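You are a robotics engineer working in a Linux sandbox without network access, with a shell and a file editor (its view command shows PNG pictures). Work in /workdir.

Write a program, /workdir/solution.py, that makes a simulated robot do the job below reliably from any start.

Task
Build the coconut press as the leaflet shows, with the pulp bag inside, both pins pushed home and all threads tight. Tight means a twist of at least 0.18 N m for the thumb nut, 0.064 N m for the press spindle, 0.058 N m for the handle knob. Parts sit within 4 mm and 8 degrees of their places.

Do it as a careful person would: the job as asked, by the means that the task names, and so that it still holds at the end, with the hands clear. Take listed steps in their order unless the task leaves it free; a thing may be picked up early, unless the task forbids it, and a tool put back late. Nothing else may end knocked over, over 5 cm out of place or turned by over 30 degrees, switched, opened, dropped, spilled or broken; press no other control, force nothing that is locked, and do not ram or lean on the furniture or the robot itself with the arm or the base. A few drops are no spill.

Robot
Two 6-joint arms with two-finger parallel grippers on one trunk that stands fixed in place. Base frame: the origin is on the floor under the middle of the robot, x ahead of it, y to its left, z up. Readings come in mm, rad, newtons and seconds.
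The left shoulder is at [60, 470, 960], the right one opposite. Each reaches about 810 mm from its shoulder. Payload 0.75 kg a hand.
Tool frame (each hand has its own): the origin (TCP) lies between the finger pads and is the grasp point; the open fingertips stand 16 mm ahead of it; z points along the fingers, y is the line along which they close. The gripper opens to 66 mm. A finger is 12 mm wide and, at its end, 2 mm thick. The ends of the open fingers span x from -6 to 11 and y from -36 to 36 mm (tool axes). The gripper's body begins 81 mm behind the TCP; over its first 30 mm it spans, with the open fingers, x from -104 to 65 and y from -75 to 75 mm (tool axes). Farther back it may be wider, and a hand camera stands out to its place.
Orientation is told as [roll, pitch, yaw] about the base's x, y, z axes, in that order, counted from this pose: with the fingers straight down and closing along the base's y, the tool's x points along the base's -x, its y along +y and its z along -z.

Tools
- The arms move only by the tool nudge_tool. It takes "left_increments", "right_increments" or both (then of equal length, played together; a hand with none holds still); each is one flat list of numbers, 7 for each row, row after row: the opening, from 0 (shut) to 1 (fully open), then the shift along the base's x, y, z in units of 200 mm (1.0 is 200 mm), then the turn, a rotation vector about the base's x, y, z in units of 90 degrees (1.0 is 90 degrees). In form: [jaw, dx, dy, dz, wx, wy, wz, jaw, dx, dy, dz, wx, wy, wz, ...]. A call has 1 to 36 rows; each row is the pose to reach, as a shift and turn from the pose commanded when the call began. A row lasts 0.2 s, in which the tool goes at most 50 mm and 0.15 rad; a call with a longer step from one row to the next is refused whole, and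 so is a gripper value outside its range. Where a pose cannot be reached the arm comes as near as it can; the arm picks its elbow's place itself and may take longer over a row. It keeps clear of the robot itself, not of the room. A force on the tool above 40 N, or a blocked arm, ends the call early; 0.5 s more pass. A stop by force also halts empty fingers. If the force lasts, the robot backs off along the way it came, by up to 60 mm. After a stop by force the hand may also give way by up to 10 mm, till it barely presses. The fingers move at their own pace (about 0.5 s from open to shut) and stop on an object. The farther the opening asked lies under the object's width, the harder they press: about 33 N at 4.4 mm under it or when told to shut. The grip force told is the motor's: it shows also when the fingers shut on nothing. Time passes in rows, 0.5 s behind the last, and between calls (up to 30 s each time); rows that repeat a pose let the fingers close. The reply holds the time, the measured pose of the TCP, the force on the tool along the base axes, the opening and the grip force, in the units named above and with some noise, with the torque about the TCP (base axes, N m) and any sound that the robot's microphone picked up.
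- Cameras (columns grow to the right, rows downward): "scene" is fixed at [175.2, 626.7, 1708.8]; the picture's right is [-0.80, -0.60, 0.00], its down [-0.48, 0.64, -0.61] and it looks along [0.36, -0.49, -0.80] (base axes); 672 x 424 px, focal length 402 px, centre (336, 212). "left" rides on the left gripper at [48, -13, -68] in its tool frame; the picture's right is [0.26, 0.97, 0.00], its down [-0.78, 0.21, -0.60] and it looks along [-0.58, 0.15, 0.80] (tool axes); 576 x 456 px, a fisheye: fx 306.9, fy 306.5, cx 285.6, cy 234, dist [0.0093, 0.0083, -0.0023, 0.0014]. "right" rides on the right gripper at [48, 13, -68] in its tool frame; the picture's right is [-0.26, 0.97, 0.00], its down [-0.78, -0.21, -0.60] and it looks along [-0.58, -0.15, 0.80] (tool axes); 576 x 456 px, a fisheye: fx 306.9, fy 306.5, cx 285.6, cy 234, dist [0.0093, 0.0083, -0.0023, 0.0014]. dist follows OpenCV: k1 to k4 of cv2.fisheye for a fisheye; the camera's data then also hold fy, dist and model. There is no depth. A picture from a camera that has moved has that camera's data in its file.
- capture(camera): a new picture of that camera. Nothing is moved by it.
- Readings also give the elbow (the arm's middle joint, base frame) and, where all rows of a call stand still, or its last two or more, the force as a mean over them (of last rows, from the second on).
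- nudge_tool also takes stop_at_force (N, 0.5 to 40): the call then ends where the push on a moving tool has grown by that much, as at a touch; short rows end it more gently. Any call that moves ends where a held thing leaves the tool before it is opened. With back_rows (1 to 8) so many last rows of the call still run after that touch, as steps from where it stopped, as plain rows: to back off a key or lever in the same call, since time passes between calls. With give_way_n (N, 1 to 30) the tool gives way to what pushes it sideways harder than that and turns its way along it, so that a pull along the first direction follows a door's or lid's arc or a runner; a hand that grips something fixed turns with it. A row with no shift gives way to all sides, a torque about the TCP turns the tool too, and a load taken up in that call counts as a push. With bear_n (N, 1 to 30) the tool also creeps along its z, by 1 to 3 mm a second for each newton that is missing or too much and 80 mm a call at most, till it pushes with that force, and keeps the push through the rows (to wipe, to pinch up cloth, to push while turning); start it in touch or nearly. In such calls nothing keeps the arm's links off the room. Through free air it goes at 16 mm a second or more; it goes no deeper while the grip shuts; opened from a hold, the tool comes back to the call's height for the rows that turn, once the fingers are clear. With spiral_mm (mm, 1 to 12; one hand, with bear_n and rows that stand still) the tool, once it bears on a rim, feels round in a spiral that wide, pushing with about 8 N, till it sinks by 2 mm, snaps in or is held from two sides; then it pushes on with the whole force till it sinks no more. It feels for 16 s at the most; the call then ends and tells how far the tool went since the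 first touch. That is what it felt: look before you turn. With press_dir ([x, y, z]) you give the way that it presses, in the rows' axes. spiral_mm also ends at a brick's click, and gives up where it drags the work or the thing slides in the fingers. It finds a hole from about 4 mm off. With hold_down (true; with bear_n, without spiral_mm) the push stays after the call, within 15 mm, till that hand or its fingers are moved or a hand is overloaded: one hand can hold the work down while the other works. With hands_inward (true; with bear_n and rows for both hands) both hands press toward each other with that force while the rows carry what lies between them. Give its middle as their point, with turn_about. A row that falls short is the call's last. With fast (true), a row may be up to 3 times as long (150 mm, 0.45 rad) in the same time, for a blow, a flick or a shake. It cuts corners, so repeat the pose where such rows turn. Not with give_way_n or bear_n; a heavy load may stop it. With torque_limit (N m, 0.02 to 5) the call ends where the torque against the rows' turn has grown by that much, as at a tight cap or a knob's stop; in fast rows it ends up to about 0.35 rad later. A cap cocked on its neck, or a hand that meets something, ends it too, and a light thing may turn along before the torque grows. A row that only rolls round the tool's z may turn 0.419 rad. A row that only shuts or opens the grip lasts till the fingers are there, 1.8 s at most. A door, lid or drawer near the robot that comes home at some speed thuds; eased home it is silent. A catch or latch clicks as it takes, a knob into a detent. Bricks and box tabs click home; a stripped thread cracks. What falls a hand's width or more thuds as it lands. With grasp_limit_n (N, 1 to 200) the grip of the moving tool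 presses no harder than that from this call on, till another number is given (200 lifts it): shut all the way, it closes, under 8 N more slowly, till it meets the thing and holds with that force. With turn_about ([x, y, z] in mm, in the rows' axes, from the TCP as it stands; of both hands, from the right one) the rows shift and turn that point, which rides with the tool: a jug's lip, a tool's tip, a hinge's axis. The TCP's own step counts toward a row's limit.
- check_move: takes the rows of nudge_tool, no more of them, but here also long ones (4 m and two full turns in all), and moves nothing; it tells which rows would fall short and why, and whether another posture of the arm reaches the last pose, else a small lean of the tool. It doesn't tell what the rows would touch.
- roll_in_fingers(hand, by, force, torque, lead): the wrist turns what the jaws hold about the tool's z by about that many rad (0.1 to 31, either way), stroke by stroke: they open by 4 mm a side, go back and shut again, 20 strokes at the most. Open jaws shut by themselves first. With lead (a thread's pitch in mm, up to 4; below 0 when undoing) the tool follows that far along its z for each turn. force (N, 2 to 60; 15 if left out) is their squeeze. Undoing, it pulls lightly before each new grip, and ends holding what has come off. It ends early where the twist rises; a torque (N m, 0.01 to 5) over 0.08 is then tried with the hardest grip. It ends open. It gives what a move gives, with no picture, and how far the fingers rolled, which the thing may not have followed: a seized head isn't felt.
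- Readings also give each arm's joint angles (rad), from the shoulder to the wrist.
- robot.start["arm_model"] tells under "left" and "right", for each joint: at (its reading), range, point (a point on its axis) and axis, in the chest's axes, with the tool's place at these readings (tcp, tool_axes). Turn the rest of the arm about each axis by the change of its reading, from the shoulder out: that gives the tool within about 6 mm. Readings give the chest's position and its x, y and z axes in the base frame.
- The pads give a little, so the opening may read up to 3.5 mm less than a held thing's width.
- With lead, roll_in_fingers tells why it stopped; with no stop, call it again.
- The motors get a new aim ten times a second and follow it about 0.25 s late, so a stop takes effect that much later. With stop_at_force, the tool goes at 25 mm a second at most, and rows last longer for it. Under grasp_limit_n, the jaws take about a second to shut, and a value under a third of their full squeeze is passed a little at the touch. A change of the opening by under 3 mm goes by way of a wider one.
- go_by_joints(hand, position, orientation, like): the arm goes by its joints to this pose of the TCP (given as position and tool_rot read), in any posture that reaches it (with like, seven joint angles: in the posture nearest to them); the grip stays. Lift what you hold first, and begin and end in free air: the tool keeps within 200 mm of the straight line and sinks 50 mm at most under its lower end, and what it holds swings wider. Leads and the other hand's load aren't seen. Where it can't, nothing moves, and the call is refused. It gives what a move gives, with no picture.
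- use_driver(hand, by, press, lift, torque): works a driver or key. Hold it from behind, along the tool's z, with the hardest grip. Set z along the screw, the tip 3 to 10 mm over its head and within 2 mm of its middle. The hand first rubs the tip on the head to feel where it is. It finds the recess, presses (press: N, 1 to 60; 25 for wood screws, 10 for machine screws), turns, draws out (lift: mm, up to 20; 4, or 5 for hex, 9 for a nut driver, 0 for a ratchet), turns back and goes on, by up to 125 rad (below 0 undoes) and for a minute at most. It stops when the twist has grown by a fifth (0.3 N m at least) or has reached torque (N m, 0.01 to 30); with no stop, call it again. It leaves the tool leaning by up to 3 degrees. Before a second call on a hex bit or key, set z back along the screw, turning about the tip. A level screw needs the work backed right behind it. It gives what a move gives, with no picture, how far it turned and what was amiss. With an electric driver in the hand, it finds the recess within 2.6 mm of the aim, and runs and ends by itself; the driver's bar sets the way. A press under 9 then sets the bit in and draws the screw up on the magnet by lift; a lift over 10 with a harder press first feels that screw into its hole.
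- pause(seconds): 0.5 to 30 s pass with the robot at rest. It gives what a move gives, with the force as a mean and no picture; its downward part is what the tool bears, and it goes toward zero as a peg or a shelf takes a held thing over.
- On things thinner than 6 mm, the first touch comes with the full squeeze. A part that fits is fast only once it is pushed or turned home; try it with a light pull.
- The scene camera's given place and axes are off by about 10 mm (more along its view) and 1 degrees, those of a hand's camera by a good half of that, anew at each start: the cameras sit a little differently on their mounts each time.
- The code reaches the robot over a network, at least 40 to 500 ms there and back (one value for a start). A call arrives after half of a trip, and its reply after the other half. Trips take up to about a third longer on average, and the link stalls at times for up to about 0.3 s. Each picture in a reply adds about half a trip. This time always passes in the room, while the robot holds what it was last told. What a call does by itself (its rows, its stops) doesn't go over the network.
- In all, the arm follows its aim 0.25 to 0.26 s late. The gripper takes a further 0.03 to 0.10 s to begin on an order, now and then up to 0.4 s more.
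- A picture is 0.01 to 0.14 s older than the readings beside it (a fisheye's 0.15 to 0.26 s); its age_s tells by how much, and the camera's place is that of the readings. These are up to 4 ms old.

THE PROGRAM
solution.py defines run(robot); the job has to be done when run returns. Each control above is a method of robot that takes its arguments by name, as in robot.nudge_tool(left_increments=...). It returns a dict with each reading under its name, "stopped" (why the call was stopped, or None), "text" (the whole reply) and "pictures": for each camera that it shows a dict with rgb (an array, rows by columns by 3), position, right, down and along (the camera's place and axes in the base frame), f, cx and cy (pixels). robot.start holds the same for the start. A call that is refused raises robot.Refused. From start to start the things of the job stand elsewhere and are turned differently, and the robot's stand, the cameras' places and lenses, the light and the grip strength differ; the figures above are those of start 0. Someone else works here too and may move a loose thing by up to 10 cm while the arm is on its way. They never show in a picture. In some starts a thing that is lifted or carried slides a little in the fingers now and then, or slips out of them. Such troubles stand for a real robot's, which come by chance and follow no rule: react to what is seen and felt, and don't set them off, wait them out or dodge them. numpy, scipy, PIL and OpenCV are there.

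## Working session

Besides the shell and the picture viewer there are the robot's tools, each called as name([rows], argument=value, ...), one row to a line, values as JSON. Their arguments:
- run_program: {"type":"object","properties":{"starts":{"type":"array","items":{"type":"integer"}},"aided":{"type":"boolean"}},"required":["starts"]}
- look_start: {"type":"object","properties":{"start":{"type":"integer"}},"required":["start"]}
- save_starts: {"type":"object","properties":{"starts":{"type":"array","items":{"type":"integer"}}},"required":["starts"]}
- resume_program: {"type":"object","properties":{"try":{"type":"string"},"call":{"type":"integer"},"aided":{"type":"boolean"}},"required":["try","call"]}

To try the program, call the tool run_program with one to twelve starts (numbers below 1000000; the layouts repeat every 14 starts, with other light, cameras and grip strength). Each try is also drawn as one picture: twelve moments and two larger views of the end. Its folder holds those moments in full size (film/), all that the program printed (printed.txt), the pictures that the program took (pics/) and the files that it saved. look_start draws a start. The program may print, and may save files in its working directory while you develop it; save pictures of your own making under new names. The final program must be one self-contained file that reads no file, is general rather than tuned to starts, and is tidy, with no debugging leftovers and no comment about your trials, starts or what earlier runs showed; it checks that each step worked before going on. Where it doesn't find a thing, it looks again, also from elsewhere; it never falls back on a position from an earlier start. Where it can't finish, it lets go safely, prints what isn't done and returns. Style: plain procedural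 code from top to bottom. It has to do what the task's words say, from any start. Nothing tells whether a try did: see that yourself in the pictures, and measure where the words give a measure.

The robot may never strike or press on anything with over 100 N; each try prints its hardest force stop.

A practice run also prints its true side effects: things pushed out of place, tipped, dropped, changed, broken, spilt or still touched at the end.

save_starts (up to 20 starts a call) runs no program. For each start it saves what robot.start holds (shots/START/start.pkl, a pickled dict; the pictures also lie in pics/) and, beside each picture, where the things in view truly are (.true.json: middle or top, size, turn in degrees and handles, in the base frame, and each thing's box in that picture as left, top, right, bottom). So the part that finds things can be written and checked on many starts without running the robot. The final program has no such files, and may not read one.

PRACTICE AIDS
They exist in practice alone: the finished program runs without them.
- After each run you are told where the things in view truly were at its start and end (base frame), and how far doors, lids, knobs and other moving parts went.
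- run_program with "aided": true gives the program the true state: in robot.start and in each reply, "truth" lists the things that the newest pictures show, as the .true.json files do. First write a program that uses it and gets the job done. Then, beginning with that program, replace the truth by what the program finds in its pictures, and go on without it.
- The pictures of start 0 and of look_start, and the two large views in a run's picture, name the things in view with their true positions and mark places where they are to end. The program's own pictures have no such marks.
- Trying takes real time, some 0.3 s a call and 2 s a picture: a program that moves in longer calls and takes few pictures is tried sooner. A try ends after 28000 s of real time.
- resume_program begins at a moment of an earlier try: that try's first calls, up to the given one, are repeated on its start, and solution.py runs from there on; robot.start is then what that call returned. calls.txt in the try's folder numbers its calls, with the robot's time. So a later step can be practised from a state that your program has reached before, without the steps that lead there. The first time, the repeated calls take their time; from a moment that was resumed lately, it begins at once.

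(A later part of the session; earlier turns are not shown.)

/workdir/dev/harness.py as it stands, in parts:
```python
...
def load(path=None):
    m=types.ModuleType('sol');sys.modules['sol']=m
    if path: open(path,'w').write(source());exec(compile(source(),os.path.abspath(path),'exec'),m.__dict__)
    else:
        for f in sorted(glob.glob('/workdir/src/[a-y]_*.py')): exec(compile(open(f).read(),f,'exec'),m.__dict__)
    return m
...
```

run_program(starts=[126,127,128,129,130,132,133,134,135,136,137,139], aided=false)

```text
start 126: the program ran to its end; ended at 3922 s after 1798 calls; force stops 1, the hardest at 40 N; side effects: none; picture: runs/036_start126/film.png
truly, at the start (base frame, mm): press base middle [609.0, 31.0, 775.0], turned 7.0 degrees; square column middle [626.0, -292.0, 839.0], turned -90.0 degrees; locking pin middle [451.0, -262.0, 766.0], turned -90.0 degrees; thick washer middle [700.0, -364.0, 753.0], turned -147.0 degrees; square column middle [626.0, -362.0, 839.0], turned -90.0 degrees; locking pin middle [451.0, -318.0, 766.0], turned -90.0 degrees; thick washer middle [435.0, -2.0, 743.0], turned 174.0 degrees; milk cup middle [381.0, 415.0, 762.0], turned -155.0 degrees; little sieve middle [497.0, 500.0, 752.0], turned 132.0 degrees; spouted pan middle [643.0, 459.0, 759.0], turned 151.0 degrees; drain dish middle [654.0, 244.0, 763.0], turned -90.0 degrees; perforated barrel middle [494.0, 241.0, 785.0], turned 2.0 degrees; pulp bag middle [423.0, 84.0, 767.0], turned -179.0 degrees; pressure disc middle [481.0, 403.0, 770.0], turned -90.0 degrees; cross bar middle [753.0, -333.0, 755.0], turned -60.0 degrees; turning handle middle [564.0, -341.0, 764.0], turned 71.0 degrees
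truly, at the end (base frame, mm): press base middle [476.0, 8.0, 775.0], turned 6.0 degrees; square column middle [567.0, 50.0, 849.0], turned 3.0 degrees; locking pin middle [568.0, 41.0, 786.0], turned 6.0 degrees; thick washer middle [567.0, 50.0, 919.0], turned -152.0 degrees; square column middle [378.0, 31.0, 849.0], turned 4.0 degrees; locking pin middle [379.0, 22.0, 786.0], turned 0.0 degrees; milk cup middle [482.0, -54.0, 767.0], turned -12.0 degrees; little sieve middle [481.0, -54.0, 783.0], turned -43.0 degrees; spouted pan middle [474.0, 26.0, 813.0], turned 6.0 degrees; drain dish middle [473.0, 42.0, 821.0], turned -129.0 degrees; perforated barrel middle [474.0, 41.0, 847.0], turned 11.0 degrees; pulp bag middle [473.0, 40.0, 839.0], turned -128.0 degrees; pressure disc middle [474.0, 41.0, 872.0], turned -24.0 degrees; cross bar middle [473.0, 40.0, 907.0], turned -174.0 degrees; turning handle middle [473.0, 40.0, 961.0], turned 70.0 degrees; thumb nut middle [567.0, 50.0, 929.0], turned -160.0 degrees

start 127: the program ran to its end; ended at 3860 s after 1617 calls; force stops 1, the hardest at 40 N; side effects: none; picture: runs/036_start127/film.png
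truly, at the start (base frame, mm): press base middle [516.0, 42.0, 775.0], turned -90.0 degrees; square column middle [576.0, -292.0, 839.0], turned -90.0 degrees; locking pin middle [401.0, -262.0, 766.0], turned -90.0 degrees; thick washer middle [373.0, -406.0, 750.0], turned -167.0 degrees; square column middle [576.0, -362.0, 839.0], turned -90.0 degrees; locking pin middle [401.0, -318.0, 766.0], turned -90.0 degrees; thick washer middle [387.0, -299.0, 753.0], turned -89.0 degrees; milk cup middle [369.0, 61.0, 756.0], turned -83.0 degrees; little sieve middle [451.0, 500.0, 752.0], turned -160.0 degrees; spouted pan middle [601.0, 409.0, 759.0], turned -106.0 degrees; drain dish middle [604.0, 244.0, 763.0], turned -90.0 degrees; perforated barrel middle [349.0, 245.0, 785.0], turned -161.0 degrees; pulp bag middle [335.0, -128.0, 776.0], turned 160.0 degrees; pressure disc middle [339.0, 385.0, 769.0], turned 7.0 degrees; cross bar middle [680.0, -151.0, 755.0], turned -85.0 degrees; turning handle middle [311.0, -288.0, 746.0], turned 86.0 degrees
truly, at the end (base frame, mm): press base middle [404.0, 25.0, 775.0], turned -91.0 degrees; square column middle [439.0, 119.0, 849.0], turned -94.0 degrees; locking pin middle [429.0, 119.0, 786.0], turned -89.0 degrees; thick washer middle [435.0, -71.0, 919.0], turned -21.0 degrees; square column middle [434.0, -71.0, 849.0], turned -92.0 degrees; locking pin middle [425.0, -71.0, 786.0], turned -92.0 degrees; thick washer middle [439.0, 119.0, 919.0], turned 7.0 degrees; milk cup middle [341.0, 25.0, 767.0], turned 127.0 degrees; little sieve middle [340.0, 25.0, 783.0], turned 93.0 degrees; spouted pan middle [423.0, 24.0, 813.0], turned -92.0 degrees; drain dish middle [439.0, 24.0, 821.0], turned -123.0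 degrees; perforated barrel middle [438.0, 24.0, 847.0], turned 93.0 degrees; pulp bag middle [436.0, 24.0, 839.0], turned 66.0 degrees; pressure disc middle [436.0, 24.0, 872.0], turned -175.0 degrees; cross bar middle [437.0, 24.0, 907.0], turned -92.0 degrees; turning handle middle [437.0, 24.0, 961.0], turned 14.0 degrees

start 128: the program ran to its end; ended at 3666 s after 1660 calls; force stops 0; side effects: none; picture: runs/036_start128/film.png
truly, at the start (base frame, mm): press base middle [514.0, 15.0, 775.0], turned -88.0 degrees; square column middle [576.0, -292.0, 839.0], turned -90.0 degrees; locking pin middle [401.0, -262.0, 766.0], turned -90.0 degrees; thick washer middle [398.0, -417.0, 743.0], turned -69.0 degrees; square column middle [576.0, -362.0, 839.0], turned -90.0 degrees; locking pin middle [401.0, -318.0, 766.0], turned -90.0 degrees; milk cup middle [329.0, 419.0, 761.0], turned -155.0 degrees; little sieve middle [331.0, 216.0, 758.0], turned 79.0 degrees; spouted pan middle [568.0, 454.0, 757.0], turned 162.0 degrees; drain dish middle [614.0, 264.0, 763.0], turned -154.0 degrees; perforated barrel middle [445.0, 214.0, 785.0], turned 123.0 degrees; pulp bag middle [340.0, -14.0, 767.0], turned -152.0 degrees; pressure disc middle [431.0, 388.0, 770.0], turned -91.0 degrees; cross bar middle [446.0, -425.0, 753.0], turned -176.0 degrees; turning handle middle [466.0, -264.0, 762.0], turned 82.0 degrees; thumb nut middle [690.0, -286.0, 747.0], turned 54.0 degrees
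truly, at the end (base frame, mm): press base middle [417.0, 6.0, 775.0], turned -85.0 degrees; square column middle [441.0, 104.0, 849.0], turned -86.0 degrees; locking pin middle [432.0, 103.0, 786.0], turned -84.0 degrees; square column middle [459.0, -85.0, 849.0], turned -87.0 degrees; locking pin middle [450.0, -86.0, 786.0], turned -84.0 degrees; thick washer middle [459.0, -85.0, 919.0], turned 21.0 degrees; milk cup middle [356.0, -1.0, 767.0], turned 39.0 degrees; little sieve middle [355.0, -1.0, 783.0], turned -78.0 degrees; spouted pan middle [435.0, 7.0, 813.0], turned -82.0 degrees; drain dish middle [450.0, 8.0, 821.0], turned -180.0 degrees; perforated barrel middle [451.0, 9.0, 847.0], turned 161.0 degrees; pulp bag middle [452.0, 9.0, 839.0], turned 17.0 degrees; pressure disc middle [451.0, 9.0, 872.0], turned 124.0 degrees; cross bar middle [450.0, 10.0, 907.0], turned 95.0 degrees; turning handle middle [449.0, 10.0, 961.0], turned -121.0 degrees; thumb nut middle [459.0, -85.0, 929.0], turned 67.0 degrees
Stopped: no hand can take the knob to its place. Not done: knob.

start 129: the program ran to its end; ended at 3966 s after 2082 calls; force stops 2, the hardest at 40 N; side effects: none; picture: runs/036_start129/film.png
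truly, at the start (base frame, mm): press base middle [511.0, 28.0, 775.0], turned -90.0 degrees; square column middle [576.0, -292.0, 839.0], turned -90.0 degrees; locking pin middle [401.0, -262.0, 766.0], turned -90.0 degrees; thick washer middle [643.0, -270.0, 753.0], turned 51.0 degrees; square column middle [576.0, -362.0, 839.0], turned -90.0 degrees; locking pin middle [401.0, -318.0, 766.0], turned -90.0 degrees; thick washer middle [624.0, -394.0, 753.0], turned 145.0 degrees; milk cup middle [369.0, 319.0, 766.0], turned -1.0 degrees; little sieve middle [367.0, 240.0, 762.0], turned -59.0 degrees; spouted pan middle [591.0, 455.0, 759.0], turned -96.0 degrees; drain dish middle [605.0, 248.0, 763.0], turned -89.0 degrees; perforated barrel middle [479.0, 239.0, 785.0], turned -89.0 degrees; pulp bag middle [398.0, -174.0, 777.0], turned -90.0 degrees; pressure disc middle [382.0, 482.0, 766.0], turned 61.0 degrees; cross bar middle [693.0, -266.0, 760.0], turned 65.0 degrees; turning handle middle [491.0, -176.0, 756.0], turned -116.0 degrees
truly, at the end (base frame, mm): press base middle [412.0, 13.0, 775.0], turned -89.0 degrees; square column middle [444.0, 108.0, 849.0], turned -92.0 degrees; locking pin middle [434.0, 108.0, 786.0], turned 76.0 degrees; thick washer middle [445.0, 109.0, 919.0], turned 123.0 degrees; square column middle [446.0, -82.0, 849.0], turned -91.0 degrees; locking pin middle [436.0, -82.0, 786.0], turned -88.0 degrees; thick washer middle [445.0, -82.0, 919.0], turned -155.0 degrees; milk cup middle [349.0, 13.0, 767.0], turned -74.0 degrees; little sieve middle [350.0, 12.0, 783.0], turned 123.0 degrees; spouted pan middle [432.0, 14.0, 813.0], turned -90.0 degrees; drain dish middle [446.0, 13.0, 821.0], turned -73.0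 degrees; perforated barrel middle [447.0, 13.0, 847.0], turned -59.0 degrees; pulp bag middle [445.0, 13.0, 839.0], turned -150.0 degrees; pressure disc middle [446.0, 13.0, 872.0], turned -102.0 degrees; cross bar middle [445.0, 14.0, 907.0], turned 90.0 degrees; turning handle middle [446.0, 14.0, 961.0], turned -152.0 degrees

start 130: the program ran to its end; ended at 3333 s after 1472 calls; force stops 0; side effects: none; picture: runs/036_start130/film.png
truly, at the start (base frame, mm): press base middle [526.0, -8.0, 775.0], turned 95.0 degrees; square column middle [526.0, -342.0, 839.0], turned -90.0 degrees; locking pin middle [351.0, -312.0, 766.0], turned -90.0 degrees; thick washer middle [301.0, -116.0, 743.0], turned -62.0 degrees; square column middle [526.0, -412.0, 839.0], turned -90.0 degrees; locking pin middle [351.0, -368.0, 766.0], turned -90.0 degrees; thick washer middle [434.0, -337.0, 753.0], turned -33.0 degrees; milk cup middle [281.0, 238.0, 762.0], turned 0.0 degrees; little sieve middle [283.0, 64.0, 752.0], turned -45.0 degrees; spouted pan middle [517.0, 361.0, 759.0], turned -2.0 degrees; drain dish middle [554.0, 194.0, 763.0], turned -90.0 degrees; perforated barrel middle [428.0, 188.0, 785.0], turned -90.0 degrees; pulp bag middle [364.0, -201.0, 777.0], turned -7.0 degrees; pressure disc middle [384.0, 425.0, 767.0], turned 130.0 degrees; cross bar middle [650.0, -320.0, 749.0], turned 95.0 degrees; turning handle middle [443.0, -421.0, 761.0], turned 133.0 degrees
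truly, at the end (base frame, mm): press base middle [439.0, -17.0, 775.0], turned 95.0 degrees; square column middle [397.0, 75.0, 849.0], turned -86.0 degrees; locking pin middle [406.0, 76.0, 786.0], turned 94.0 degrees; thick washer middle [397.0, 75.0, 919.0], turned 31.0 degrees; square column middle [415.0, -114.0, 849.0], turned -86.0 degrees; locking pin middle [425.0, -113.0, 786.0], turned 93.0 degrees; thick washer middle [414.0, -114.0, 919.0], turned 26.0 degrees; milk cup middle [502.0, -10.0, 767.0], turned 111.0 degrees; little sieve middle [500.0, -10.0, 783.0], turned -129.0 degrees; spouted pan middle [420.0, -19.0, 813.0], turned 95.0 degrees; drain dish middle [405.0, -21.0, 821.0], turned -69.0 degrees; perforated barrel middle [407.0, -21.0, 847.0], turned 125.0 degrees; pulp bag middle [406.0, -19.0, 839.0], turned -92.0 degrees; pressure disc middle [406.0, -19.0, 872.0], turned -28.0 degrees; cross bar middle [405.0, -20.0, 907.0], turned 95.0 degrees; turning handle middle [405.0, -20.0, 961.0], turned -137.0 degrees

start 132: the program ran to its end; ended at 3039 s after 1462 calls; force stops 14, the hardest at 40 N; side effects: none; picture: runs/036_start132/film.png
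truly, at the start (base frame, mm): press base middle [484.0, -22.0, 775.0], turned -3.0 degrees; square column middle [526.0, -342.0, 839.0], turned -90.0 degrees; locking pin middle [351.0, -312.0, 766.0], turned -90.0 degrees; thick washer middle [264.0, -345.0, 743.0], turned -70.0 degrees; square column middle [526.0, -412.0, 839.0], turned -90.0 degrees; locking pin middle [351.0, -368.0, 766.0], turned -90.0 degrees; thick washer middle [315.0, 26.0, 743.0], turned 141.0 degrees; milk cup middle [458.0, 446.0, 756.0], turned -69.0 degrees; little sieve middle [300.0, 110.0, 757.0], turned -171.0 degrees; spouted pan middle [534.0, 340.0, 759.0], turned -90.0 degrees; drain dish middle [554.0, 194.0, 763.0], turned -90.0 degrees; perforated barrel middle [428.0, 188.0, 785.0], turned -90.0 degrees; pulp bag middle [448.0, -198.0, 777.0], turned -130.0 degrees; pressure disc middle [285.0, 317.0, 768.0], turned -8.0 degrees; cross bar middle [659.0, -367.0, 761.0], turned -171.0 degrees; turning handle middle [337.0, -484.0, 753.0], turned -82.0 degrees
truly, at the end (base frame, mm): press base middle [414.0, -37.0, 775.0], turned 3.0 degrees; square column middle [507.0, 1.0, 849.0], turned 1.0 degrees; locking pin middle [507.0, -8.0, 786.0], turned 5.0 degrees; thick washer middle [318.0, -9.0, 919.0], turned -164.0 degrees; square column middle [317.0, -9.0, 849.0], turned -180.0 degrees; locking pin middle [318.0, -19.0, 786.0], turned 3.0 degrees; thick washer middle [507.0, 1.0, 919.0], turned 123.0 degrees; milk cup middle [416.0, -100.0, 767.0], turned -51.0 degrees; little sieve middle [419.0, -100.0, 783.0], turned 178.0 degrees; spouted pan middle [411.0, -17.0, 813.0], turned 3.0 degrees; drain dish middle [413.0, -3.0, 821.0], turned -86.0 degrees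; perforated barrel middle [412.0, -3.0, 847.0], turned -42.0 degrees; pulp bag middle [413.0, -3.0, 839.0], turned -51.0 degrees; pressure disc middle [412.0, -4.0, 872.0], turned 116.0 degrees; cross bar middle [413.0, -4.0, 907.0], turned -177.0 degrees; turning handle middle [412.0, -5.0, 961.0], turned -165.0 degrees

start 133: the program ran to its end; ended at 3346 s after 1661 calls; force stops 3, the hardest at 40 N; side effects: none; picture: runs/036_start133/film.png
truly, at the start (base frame, mm): press base middle [511.0, 28.0, 775.0], turned -90.0 degrees; square column middle [576.0, -292.0, 839.0], turned -90.0 degrees; locking pin middle [401.0, -262.0, 766.0], turned -90.0 degrees; thick washer middle [651.0, 78.0, 743.0], turned 94.0 degrees; square column middle [576.0, -362.0, 839.0], turned -90.0 degrees; locking pin middle [401.0, -318.0, 766.0], turned -90.0 degrees; thick washer middle [644.0, -433.0, 743.0], turned 124.0 degrees; milk cup middle [329.0, 351.0, 761.0], turned 45.0 degrees; little sieve middle [362.0, 28.0, 752.0], turned -24.0 degrees; spouted pan middle [590.0, 467.0, 760.0], turned 49.0 degrees; drain dish middle [612.0, 258.0, 763.0], turned -87.0 degrees; perforated barrel middle [409.0, 224.0, 785.0], turned -96.0 degrees; pulp bag middle [331.0, -176.0, 775.0], turned 62.0 degrees; pressure disc middle [359.0, 481.0, 767.0], turned -66.0 degrees; cross bar middle [727.0, -227.0, 755.0], turned -136.0 degrees; turning handle middle [550.0, -448.0, 752.0], turned -109.0 degrees
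truly, at the end (base frame, mm): press base middle [417.0, 8.0, 775.0], turned -88.0 degrees; square column middle [446.0, 105.0, 849.0], turned -91.0 degrees; locking pin middle [436.0, 105.0, 786.0], turned -89.0 degrees; thick washer middle [446.0, 104.0, 919.0], turned 14.0 degrees; square column middle [454.0, -85.0, 849.0], turned -90.0 degrees; locking pin middle [444.0, -85.0, 786.0], turned -88.0 degrees; thick washer middle [454.0, -85.0, 919.0], turned 135.0 degrees; milk cup middle [353.0, 5.0, 767.0], turned -88.0 degrees; little sieve middle [353.0, 5.0, 783.0], turned -112.0 degrees; spouted pan middle [435.0, 11.0, 813.0], turned -89.0 degrees; drain dish middle [449.0, 9.0, 821.0], turned -127.0 degrees; perforated barrel middle [449.0, 8.0, 847.0], turned -47.0 degrees; pulp bag middle [449.0, 10.0, 839.0], turned -25.0 degrees; pressure disc middle [448.0, 9.0, 872.0], turned 129.0 degrees; cross bar middle [449.0, 9.0, 907.0], turned -88.0 degrees; turning handle middle [450.0, 10.0, 961.0], turned 67.0 degrees

start 134: the program ran to its end; ended at 1440 s after 580 calls; force stops 5, the hardest at 40 N; side effects: none; picture: runs/036_start134/film.png
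truly, at the start (base frame, mm): press base middle [491.0, 23.0, 775.0], turned -179.0 degrees; square column middle [576.0, -292.0, 839.0], turned -90.0 degrees; locking pin middle [401.0, -262.0, 766.0], turned -90.0 degrees; thick washer middle [390.0, -197.0, 753.0], turned 106.0 degrees; square column middle [576.0, -362.0, 839.0], turned -90.0 degrees; locking pin middle [401.0, -318.0, 766.0], turned -90.0 degrees; milk cup middle [384.0, 306.0, 766.0], turned -90.0 degrees; little sieve middle [331.0, 92.0, 752.0], turned -3.0 degrees; spouted pan middle [575.0, 449.0, 759.0], turned 124.0 degrees; drain dish middle [604.0, 244.0, 763.0], turned -90.0 degrees; perforated barrel middle [478.0, 238.0, 785.0], turned -90.0 degrees; pulp bag middle [353.0, -395.0, 777.0], turned 31.0 degrees; pressure disc middle [396.0, 441.0, 770.0], turned -54.0 degrees; cross bar middle [719.0, -266.0, 754.0], turned -65.0 degrees; turning handle middle [682.0, -101.0, 746.0], turned 6.0 degrees; thumb nut middle [331.0, -98.0, 747.0], turned 59.0 degrees
truly, at the end (base frame, mm): press base middle [446.0, 8.0, 775.0], turned 171.0 degrees; square column middle [450.0, -322.0, 757.0], turned 69.0 degrees; locking pin middle [400.0, -262.0, 766.0], turned -88.0 degrees; thick washer middle [390.0, -197.0, 753.0], turned 106.0 degrees; square column middle [534.0, -40.0, 849.0], turned -9.0 degrees; locking pin middle [399.0, -318.0, 766.0], turned -91.0 degrees; thick washer middle [546.0, -128.0, 753.0], turned -147.0 degrees; milk cup middle [384.0, 306.0, 766.0], turned -90.0 degrees; little sieve middle [463.0, 357.0, 762.0], turned 13.0 degrees; spouted pan middle [575.0, 449.0, 759.0], turned 124.0 degrees; drain dish middle [604.0, 244.0, 763.0], turned -90.0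 degrees; perforated barrel middle [478.0, 238.0, 785.0], turned -90.0 degrees; pulp bag middle [353.0, -395.0, 777.0], turned 31.0 degrees; pressure disc middle [396.0, 441.0, 770.0], turned -54.0 degrees; cross bar middle [719.0, -266.0, 754.0], turned -65.0 degrees; turning handle middle [682.0, -101.0, 746.0], turned 6.0 degrees
Stopped: the column 2 does not go in. Not done: column 2, pin 1, pin 2, cup, sieve, pan, dish, barrel, bag, disc, bar, washer 1, washer 2, nut 1, nut 2, spindle, handle, knob.

start 135: the program ran to its end; ended at 2233 s after 873 calls; force stops 15, the hardest at 40 N; side effects: none; picture: runs/036_start135/film.png
truly, at the start (base frame, mm): press base middle [505.0, 53.0, 775.0], turned 3.0 degrees; square column middle [576.0, -292.0, 839.0], turned -90.0 degrees; locking pin middle [401.0, -262.0, 766.0], turned -90.0 degrees; thick washer middle [614.0, -345.0, 753.0], turned -163.0 degrees; square column middle [576.0, -362.0, 839.0], turned -90.0 degrees; locking pin middle [401.0, -318.0, 766.0], turned -90.0 degrees; thick washer middle [543.0, -130.0, 753.0], turned -179.0 degrees; milk cup middle [354.0, 299.0, 766.0], turned -129.0 degrees; little sieve middle [336.0, 146.0, 752.0], turned 168.0 degrees; spouted pan middle [569.0, 442.0, 759.0], turned 24.0 degrees; drain dish middle [604.0, 244.0, 763.0], turned -90.0 degrees; perforated barrel middle [478.0, 238.0, 785.0], turned -90.0 degrees; pulp bag middle [398.0, -174.0, 777.0], turned -90.0 degrees; pressure disc middle [352.0, 457.0, 769.0], turned 161.0 degrees; cross bar middle [672.0, -178.0, 763.0], turned 169.0 degrees; turning handle middle [511.0, -327.0, 764.0], turned -90.0 degrees
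truly, at the end (base frame, mm): press base middle [457.0, 1.0, 775.0], turned 8.0 degrees; square column middle [546.0, 47.0, 849.0], turned 8.0 degrees; locking pin middle [614.0, 26.0, 748.0], turned 98.0 degrees; thick washer middle [614.0, -345.0, 753.0], turned -163.0 degrees; square column middle [358.0, 21.0, 849.0], turned -172.0 degrees; locking pin middle [359.0, 11.0, 786.0], turned 5.0 degrees; thick washer middle [543.0, -130.0, 753.0], turned -179.0 degrees; milk cup middle [447.0, 370.0, 766.0], turned 60.0 degrees; little sieve middle [336.0, 146.0, 752.0], turned 168.0 degrees; spouted pan middle [570.0, 442.0, 759.0], turned 24.0 degrees; drain dish middle [604.0, 244.0, 763.0], turned -90.0 degrees; perforated barrel middle [478.0, 238.0, 785.0], turned -90.0 degrees; pulp bag middle [398.0, -174.0, 777.0], turned -90.0 degrees; pressure disc middle [352.0, 457.0, 769.0], turned 161.0 degrees; cross bar middle [673.0, -178.0, 763.0], turned 169.0 degrees; turning handle middle [511.0, -327.0, 764.0], turned -90.0 degrees
Stopped: the cup does not go in. Not done: cup, sieve, pan, dish, barrel, bag, disc, bar, washer 1, washer 2, nut 1, nut 2, spindle, handle, knob.

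start 136: the program ran to its end; ended at 3920 s after 1738 calls; force stops 2, the hardest at 40 N; side effects: none; picture: runs/036_start136/film.png
truly, at the start (base frame, mm): press base middle [516.0, 14.0, 775.0], turned -92.0 degrees; square column middle [576.0, -292.0, 839.0], turned -90.0 degrees; locking pin middle [401.0, -262.0, 766.0], turned -90.0 degrees; thick washer middle [444.0, -327.0, 753.0], turned 120.0 degrees; square column middle [576.0, -362.0, 839.0], turned -90.0 degrees; locking pin middle [401.0, -318.0, 766.0], turned -90.0 degrees; thick washer middle [465.0, -180.0, 753.0], turned 62.0 degrees; milk cup middle [384.0, 306.0, 766.0], turned -90.0 degrees; little sieve middle [352.0, 100.0, 752.0], turned 178.0 degrees; spouted pan middle [587.0, 463.0, 758.0], turned 30.0 degrees; drain dish middle [604.0, 244.0, 763.0], turned -90.0 degrees; perforated barrel middle [478.0, 238.0, 785.0], turned -90.0 degrees; pulp bag middle [347.0, -124.0, 777.0], turned -100.0 degrees; pressure disc middle [386.0, 414.0, 770.0], turned -71.0 degrees; cross bar middle [721.0, -179.0, 754.0], turned 125.0 degrees; turning handle middle [520.0, -469.0, 746.0], turned -175.0 degrees
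truly, at the end (base frame, mm): press base middle [407.0, 2.0, 775.0], turned -92.0 degrees; square column middle [443.0, 96.0, 849.0], turned -94.0 degrees; locking pin middle [434.0, 97.0, 786.0], turned -89.0 degrees; thick washer middle [438.0, -94.0, 919.0], turned 177.0 degrees; square column middle [438.0, -94.0, 849.0], turned -93.0 degrees; locking pin middle [428.0, -93.0, 786.0], turned -89.0 degrees; thick washer middle [443.0, 97.0, 919.0], turned 15.0 degrees; milk cup middle [345.0, 5.0, 767.0], turned 179.0 degrees; little sieve middle [344.0, 4.0, 783.0], turned 147.0 degrees; spouted pan middle [427.0, 3.0, 813.0], turned -95.0 degrees; drain dish middle [442.0, 1.0, 821.0], turned -169.0 degrees; perforated barrel middle [442.0, 1.0, 847.0], turned -62.0 degrees; pulp bag middle [440.0, 1.0, 839.0], turned -126.0 degrees; pressure disc middle [442.0, 2.0, 872.0], turned 153.0 degrees; cross bar middle [440.0, 2.0, 907.0], turned -92.0 degrees; turning handle middle [440.0, 2.0, 961.0], turned -117.0 degrees

start 137: the program ran to its end; ended at 3879 s after 1732 calls; force stops 2, the hardest at 40 N; side effects: none; picture: runs/036_start137/film.png
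truly, at the start (base frame, mm): press base middle [603.0, 29.0, 775.0], turned -13.0 degrees; square column middle [626.0, -292.0, 839.0], turned -90.0 degrees; locking pin middle [451.0, -262.0, 766.0], turned -90.0 degrees; thick washer middle [544.0, -147.0, 753.0], turned -13.0 degrees; square column middle [626.0, -362.0, 839.0], turned -90.0 degrees; locking pin middle [451.0, -318.0, 766.0], turned -90.0 degrees; thick washer middle [717.0, -474.0, 743.0], turned -19.0 degrees; milk cup middle [379.0, 408.0, 762.0], turned -23.0 degrees; little sieve middle [409.0, 203.0, 762.0], turned 110.0 degrees; spouted pan middle [650.0, 472.0, 757.0], turned -75.0 degrees; drain dish middle [654.0, 244.0, 763.0], turned -90.0 degrees; perforated barrel middle [535.0, 261.0, 785.0], turned -174.0 degrees; pulp bag middle [420.0, -166.0, 777.0], turned 15.0 degrees; pressure disc middle [494.0, 493.0, 765.0], turned -118.0 degrees; cross bar middle [691.0, -262.0, 767.0], turned -90.0 degrees; turning handle middle [458.0, -461.0, 746.0], turned -68.0 degrees
truly, at the end (base frame, mm): press base middle [474.0, 13.0, 775.0], turned 13.0 degrees; square column middle [560.0, 66.0, 849.0], turned 11.0 degrees; locking pin middle [562.0, 57.0, 786.0], turned 12.0 degrees; square column middle [375.0, 24.0, 849.0], turned 11.0 degrees; locking pin middle [376.0, 14.0, 786.0], turned 7.0 degrees; milk cup middle [488.0, -49.0, 767.0], turned 20.0 degrees; little sieve middle [489.0, -49.0, 783.0], turned 3.0 degrees; spouted pan middle [470.0, 31.0, 813.0], turned 13.0 degrees; drain dish middle [467.0, 46.0, 821.0], turned -106.0 degrees; perforated barrel middle [467.0, 47.0, 847.0], turned -175.0 degrees; pulp bag middle [467.0, 45.0, 839.0], turned -63.0 degrees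; pressure disc middle [467.0, 46.0, 872.0], turned 104.0 degrees; cross bar middle [468.0, 45.0, 907.0], turned -167.0 degrees; turning handle middle [468.0, 45.0, 961.0], turned 33.0 degrees; thumb nut middle [560.0, 66.0, 929.0], turned 66.0 degrees; press spindle middle [468.0, 45.0, 936.0], turned -152.0 degrees

start 139: the program ran to its end; ended at 2111 s after 811 calls; force stops 0; side effects: none; picture: runs/036_start139/film.png
truly, at the start (base frame, mm): press base middle [519.0, -39.0, 775.0], turned 0.0 degrees; square column middle [526.0, -342.0, 839.0], turned -90.0 degrees; locking pin middle [351.0, -312.0, 766.0], turned -90.0 degrees; square column middle [526.0, -412.0, 839.0], turned -90.0 degrees; locking pin middle [351.0, -368.0, 766.0], turned -90.0 degrees; thick washer middle [450.0, -584.0, 743.0], turned 170.0 degrees; milk cup middle [306.0, 266.0, 766.0], turned -83.0 degrees; little sieve middle [310.0, 71.0, 752.0], turned 44.0 degrees; spouted pan middle [554.0, 371.0, 759.0], turned 103.0 degrees; drain dish middle [554.0, 194.0, 763.0], turned -90.0 degrees; perforated barrel middle [428.0, 188.0, 785.0], turned -90.0 degrees; pulp bag middle [348.0, -224.0, 777.0], turned -90.0 degrees; pressure disc middle [298.0, 368.0, 770.0], turned 150.0 degrees; cross bar middle [672.0, -274.0, 749.0], turned 104.0 degrees; turning handle middle [602.0, -459.0, 754.0], turned 7.0 degrees; thumb nut middle [305.0, -54.0, 747.0], turned -119.0 degrees
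truly, at the end (base frame, mm): press base middle [379.0, -58.0, 775.0], turned -3.0 degrees; square column middle [286.0, -21.0, 849.0], turned 177.0 degrees; locking pin middle [286.0, -30.0, 786.0], turned -2.0 degrees; square column middle [476.0, -31.0, 849.0], turned 177.0 degrees; locking pin middle [476.0, -39.0, 786.0], turned -2.0 degrees; thick washer middle [450.0, -584.0, 743.0], turned 170.0 degrees; milk cup middle [418.0, 443.0, 756.0], turned 128.0 degrees; spouted pan middle [554.0, 371.0, 759.0], turned 103.0 degrees; drain dish middle [554.0, 194.0, 763.0], turned -90.0 degrees; perforated barrel middle [428.0, 188.0, 785.0], turned -90.0 degrees; pulp bag middle [345.0, -226.0, 777.0], turned -90.0 degrees; pressure disc middle [298.0, 368.0, 770.0], turned 150.0 degrees; cross bar middle [672.0, -274.0, 749.0], turned 104.0 degrees; turning handle middle [602.0, -460.0, 753.0], turned 9.0 degrees; thumb nut middle [429.0, -261.0, 757.0], turned 32.0 degrees; thumb nut middle [487.0, -363.0, 757.0], turned 95.0 degrees
Stopped: the cup does not go in. Not done: cup, sieve, pan, dish, barrel, bag, disc, bar, washer 1, washer 2, nut 1, nut 2, spindle, handle, knob.
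```

```bash
cd /workdir/runs; ls 036_start139 036_start139/film; ls 036_start139/pics | wc -l; ls 036_start139/pics | tail -4; sed -n '1,3p;500,506p' 036_start139/calls.txt | cut -c1-400; cat 036_start139/pics/$(ls 036_start139/pics | grep json | tail -1) | head -c 900; for s in 128 134 135; do ls 036_start$s/pics | wc -l; done
```

```text
036_start139:
calls.txt
film
film.png
pics
printed.txt
solution.py

036_start139/film:
00_0s.png
01_55s.png
02_99s.png
03_183s.png
04_349s.png
05_485s.png
06_746s.png
07_977s.png
08_1207s.png
09_1490s.png
10_1743s.png
11_2111s.png
362
836_right.json
836_right.png
851_left.json
851_left.png
1 1.0 s go_by_joints
2 2.1 s go_by_joints
3 6.3 s nudge_tool
500 1322.7 s nudge_tool
501 1324.3 s nudge_tool
502 1325.8 s nudge_tool
503 1327.4 s nudge_tool
504 1328.9 s nudge_tool
505 1330.5 s nudge_tool
506 1332.0 s nudge_tool
{"position": [363.5, -49.0, 826.5], "right": [0.9878, 0.1543, -0.0241], "down": [0.0905, -0.4399, 0.8935], "along": [0.1272, -0.8847, -0.4485], "f": 306.9, "cx": 285.6, "cy": 234.0, "fy": 306.5, "dist": [0.0093, 0.0083, -0.0023, 0.0014], "model": "fisheye", "age_s": 0.245}826
290
368
```

View /workdir/runs/036_start139/film.png

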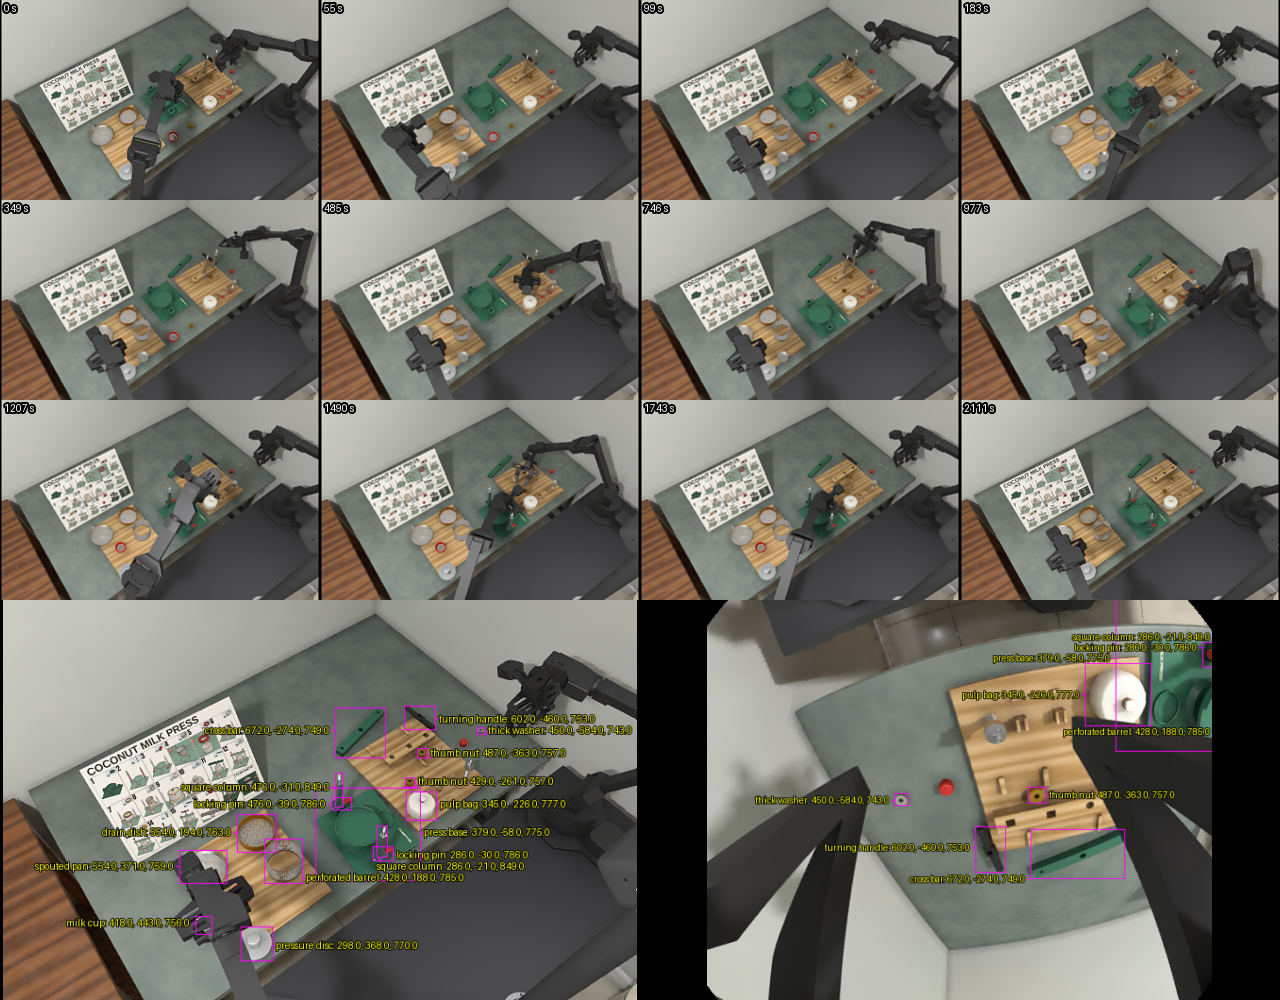

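```bash
cd /workdir/dev; cat > sh.py <<'E'
import sys,os,cv2,json,numpy as np
run,a,b,out=sys.argv[1],int(sys.argv[2]),int(sys.argv[3]),sys.argv[4];step=int(sys.argv[5]) if sys.argv[5:] else 1
d=f'/workdir/runs/{run}/pics/';F=sorted((int(f.split('_')[0]),f) for f in os.listdir(d) if f.endswith('png'))
F=[f for n,f in F if a<=n<=b][::step][:20];I=[]
W=5 if len(F)>12 else 4 if len(F)>6 else 3;w=1500//W
for f in F:
    im=cv2.resize(cv2.imread(d+f)[:400],(w,w*400//576),interpolation=cv2.INTER_AREA);j=json.load(open(d+f[:-3]+'json'))
    cv2.putText(im,f[:-4]+' %d %d %d'%tuple(j['position']),(2,14),0,.45,(255,0,255),1);I.append(im)
I+=[I[0]*0]*(-len(I)%W)
cv2.imwrite(f'/workdir/pics/{out}.png',np.vstack([np.hstack(I[i:i+W]) for i in range(0,len(I),W)]))
E
python sh.py 036_start139 450 590 a; python sh.py 036_start135 480 640 b; for s in 139 135 134; do echo $s; ls ../runs/036_start$s/pics | grep png | sort -n | sed 's/_\(.\).*/\1/' | tail -n +45 | tr '\n' ' '; echo; done; grep -n "'cup'" ../src/*.py | cut -c1-200; grep -n -A8 "'base': shape" ../src/b_shapes.py
```

```text
139
116r 120r 123r 126r 128r 131r 134r 137r 139r 143r 146r 149r 152r 155r 158r 161r 164l 166l 172l 174l 176l 187r 189r 197r 200r 202r 212r 214r 228r 232l 235r 238r 242r 244r 258r 261l 265r 267r 270r 272r 287r 291l 294r 296r 300r 304r 310r 313r 316l 319l 321l 331l 343r 349l 350r 355r 358r 365r 368r 371l 373l 375l 378l 388r 393l 394r 398r 401r 409r 412r 415l 417l 419l 426l 442r 447l 448r 452r 455r 464r 467r 471l 474l 476l 481l 490r 495l 496r 499l 501l 505l 509l 511l 513l 529l 541l 545r 548r 550r 561r 577l 591l 595r 598r 600r 611r 626l 641l 644r 646r 648r 656r 668l 682l 685r 687r 689r 701r 716l 731l 734r 736r 738r 749r 763l 778l 781r 783r 785r 796r 804l 818l 821r 823r 825r 836r 851l 
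135
119l 122r 125r 127r 130r 132r 135r 138l 143r 145r 155r 159r 161r 171r 174r 183r 185r 187r 199l 201l 217l 221r 224l 226l 230l 232l 252l 257r 260l 262l 266l 268l 290l 294r 298l 300l 303l 305l 322l 327r 330l 332l 336r 340r 347r 350r 355l 358l 368l 371l 376r 379r 381r 393r 404l 409l 410r 416r 419r 433r 436r 439l 442l 444l 452l 465r 470l 471r 476r 479r 489r 492r 496l 498l 500l 511l 526r 538r 543l 544r 548r 551r 558r 560r 563l 565l 567l 573l 591r 596l 597r 602l 604l 610l 613l 615l 617l 628l 638l 642r 645r 647r 649r 656l 670l 674r 676r 678r 686r 698l 713l 716r 718r 720r 731r 744l 759l 762r 764r 766r 769r 778l 793l 796r 798r 800r 811r 826l 840l 843r 845r 847r 858r 872l 886l 889r 891r 893r 904r 920l 
134
117r 119r 121r 124r 126r 130r 133r 136r 140r 142r 145r 149l 153r 155r 158r 162l 164l 167l 171l 173l 175l 186r 189r 202l 205r 209l 211l 215r 218r 244r 247l 251r 253r 257r 259r 273l 277r 280l 282l 287r 290r 297r 299r 303l 305l 307l 310l 326r 331l 332r 336r 339r 345r 349r 352l 354l 356l 357l 367r 382r 385l 387l 389l 395l 405r 420r 423l 425l 427l 430l 440r 454r 458l 460l 462l 463l 473r 488r 491l 493l 495l 497l 508r 522r 526l 528l 530l 532l 541r 556r 559l 561l 563l 566l 575r 590r 593l 595l 597l 600l 617r 
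../src/b_shapes.py:80:    'cup': shape([ring(27.5, 32.5), ring(25.8, 32.5), ring(23.9, 2, n=20), ring(24.8, 0, n=20)],
../src/c_see.py:309:        rock = 0.025 if name in ('cup', 'sieve') or (name.startswith('pin') and mm > 1.5) else 0.007
../src/d_find.py:171:    if name.split()[0] in ('cup', 'sieve', 'washer'):
../src/f_survey.py:8:BY_SIZE = ['leaflet', 'pan', 'dish', 'barrel', 'bar', 'disc', 'bag', 'sieve', 'cup', 'handle', 'column 1', 'column 2',
../src/g_hold.py:25:    'cup': (ROUND, ANY_TILT, 15, [hold((0, 0, 16), 0, 53)] + rim(26, 16, 1.5, cost=1.5)),
../src/h_fit.py:5:FITS = {'column': (39, 3, ['base']), 'pin': (35.5, 4, ['base', 'column #']), 'cup': (3, 4, ['base']),
../src/h_fit.py:6:        'sieve': (10, 4, ['base', 'cup']), 'pan': (8, 4, ['base']), 'dish': (15, 3, ['base', 'pan']),
../src/h_fit.py:10:HAS_PLAY = ('cup', 'sieve', 'pan', 'dish', 'barrel', 'bag', 'disc')
../src/i_build.py:16:             'cup': lambda: base @ shift((*CUP_RING, 11)),
../src/i_build.py:38:ORDER = ['column 1', 'column 2', 'pin 1', 'pin 2', 'cup', 'sieve', 'pan', 'dish', 'barrel', 'bag', 'disc', 'bar',
64:    'base': shape([oblong(110.2, 97.2, z, n=(16, 16)) + (0, 0, 0, 0, 0, 0, r) for z in (1.5, 8.5) for r in (-1.5, 1.5)]
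65-                  + [ring(r, z, MIDDLE, 36, (-72, 252)) for r, z in ((61.8, 68.3), (60.3, 68.5), (60.3, 63.8))]
66-                  + [ring(r, z, MIDDLE, 24) for r, z in ((62, 54.2), (39.7, 21.2), (49.9, 10.2))]
67-                  + [ring(r, 12, CUP_RING, 20) for r in (27.8, 26.2)]
68-                  + [e for c in SOCKETS for e in (
69-                      oblong(14.9, 14.9, 59.4, c, (7, 7)), oblong(14.9, 14.9, 10.4, c), oblong(7.5, 7.5, 59.4, c),
70-                      uprights(14.9, 14.9, 10, 59, c), cross_hole(3.5, c[0], 18.1, 45.8))],
71-                  [box(111.6, 98.6, 1.5, 8.5), box(110.2, 97.2, 0, 10), tube(0, 61.8, 54.2, 63, MIDDLE),
72-                   tube(60.4, 62, 62, 68.4, MIDDLE), tube(0, 39.7, 0, 58, MIDDLE)] + [box(14.9, 14.9, 0, 59.4, c) for c in SOCKETS],
```

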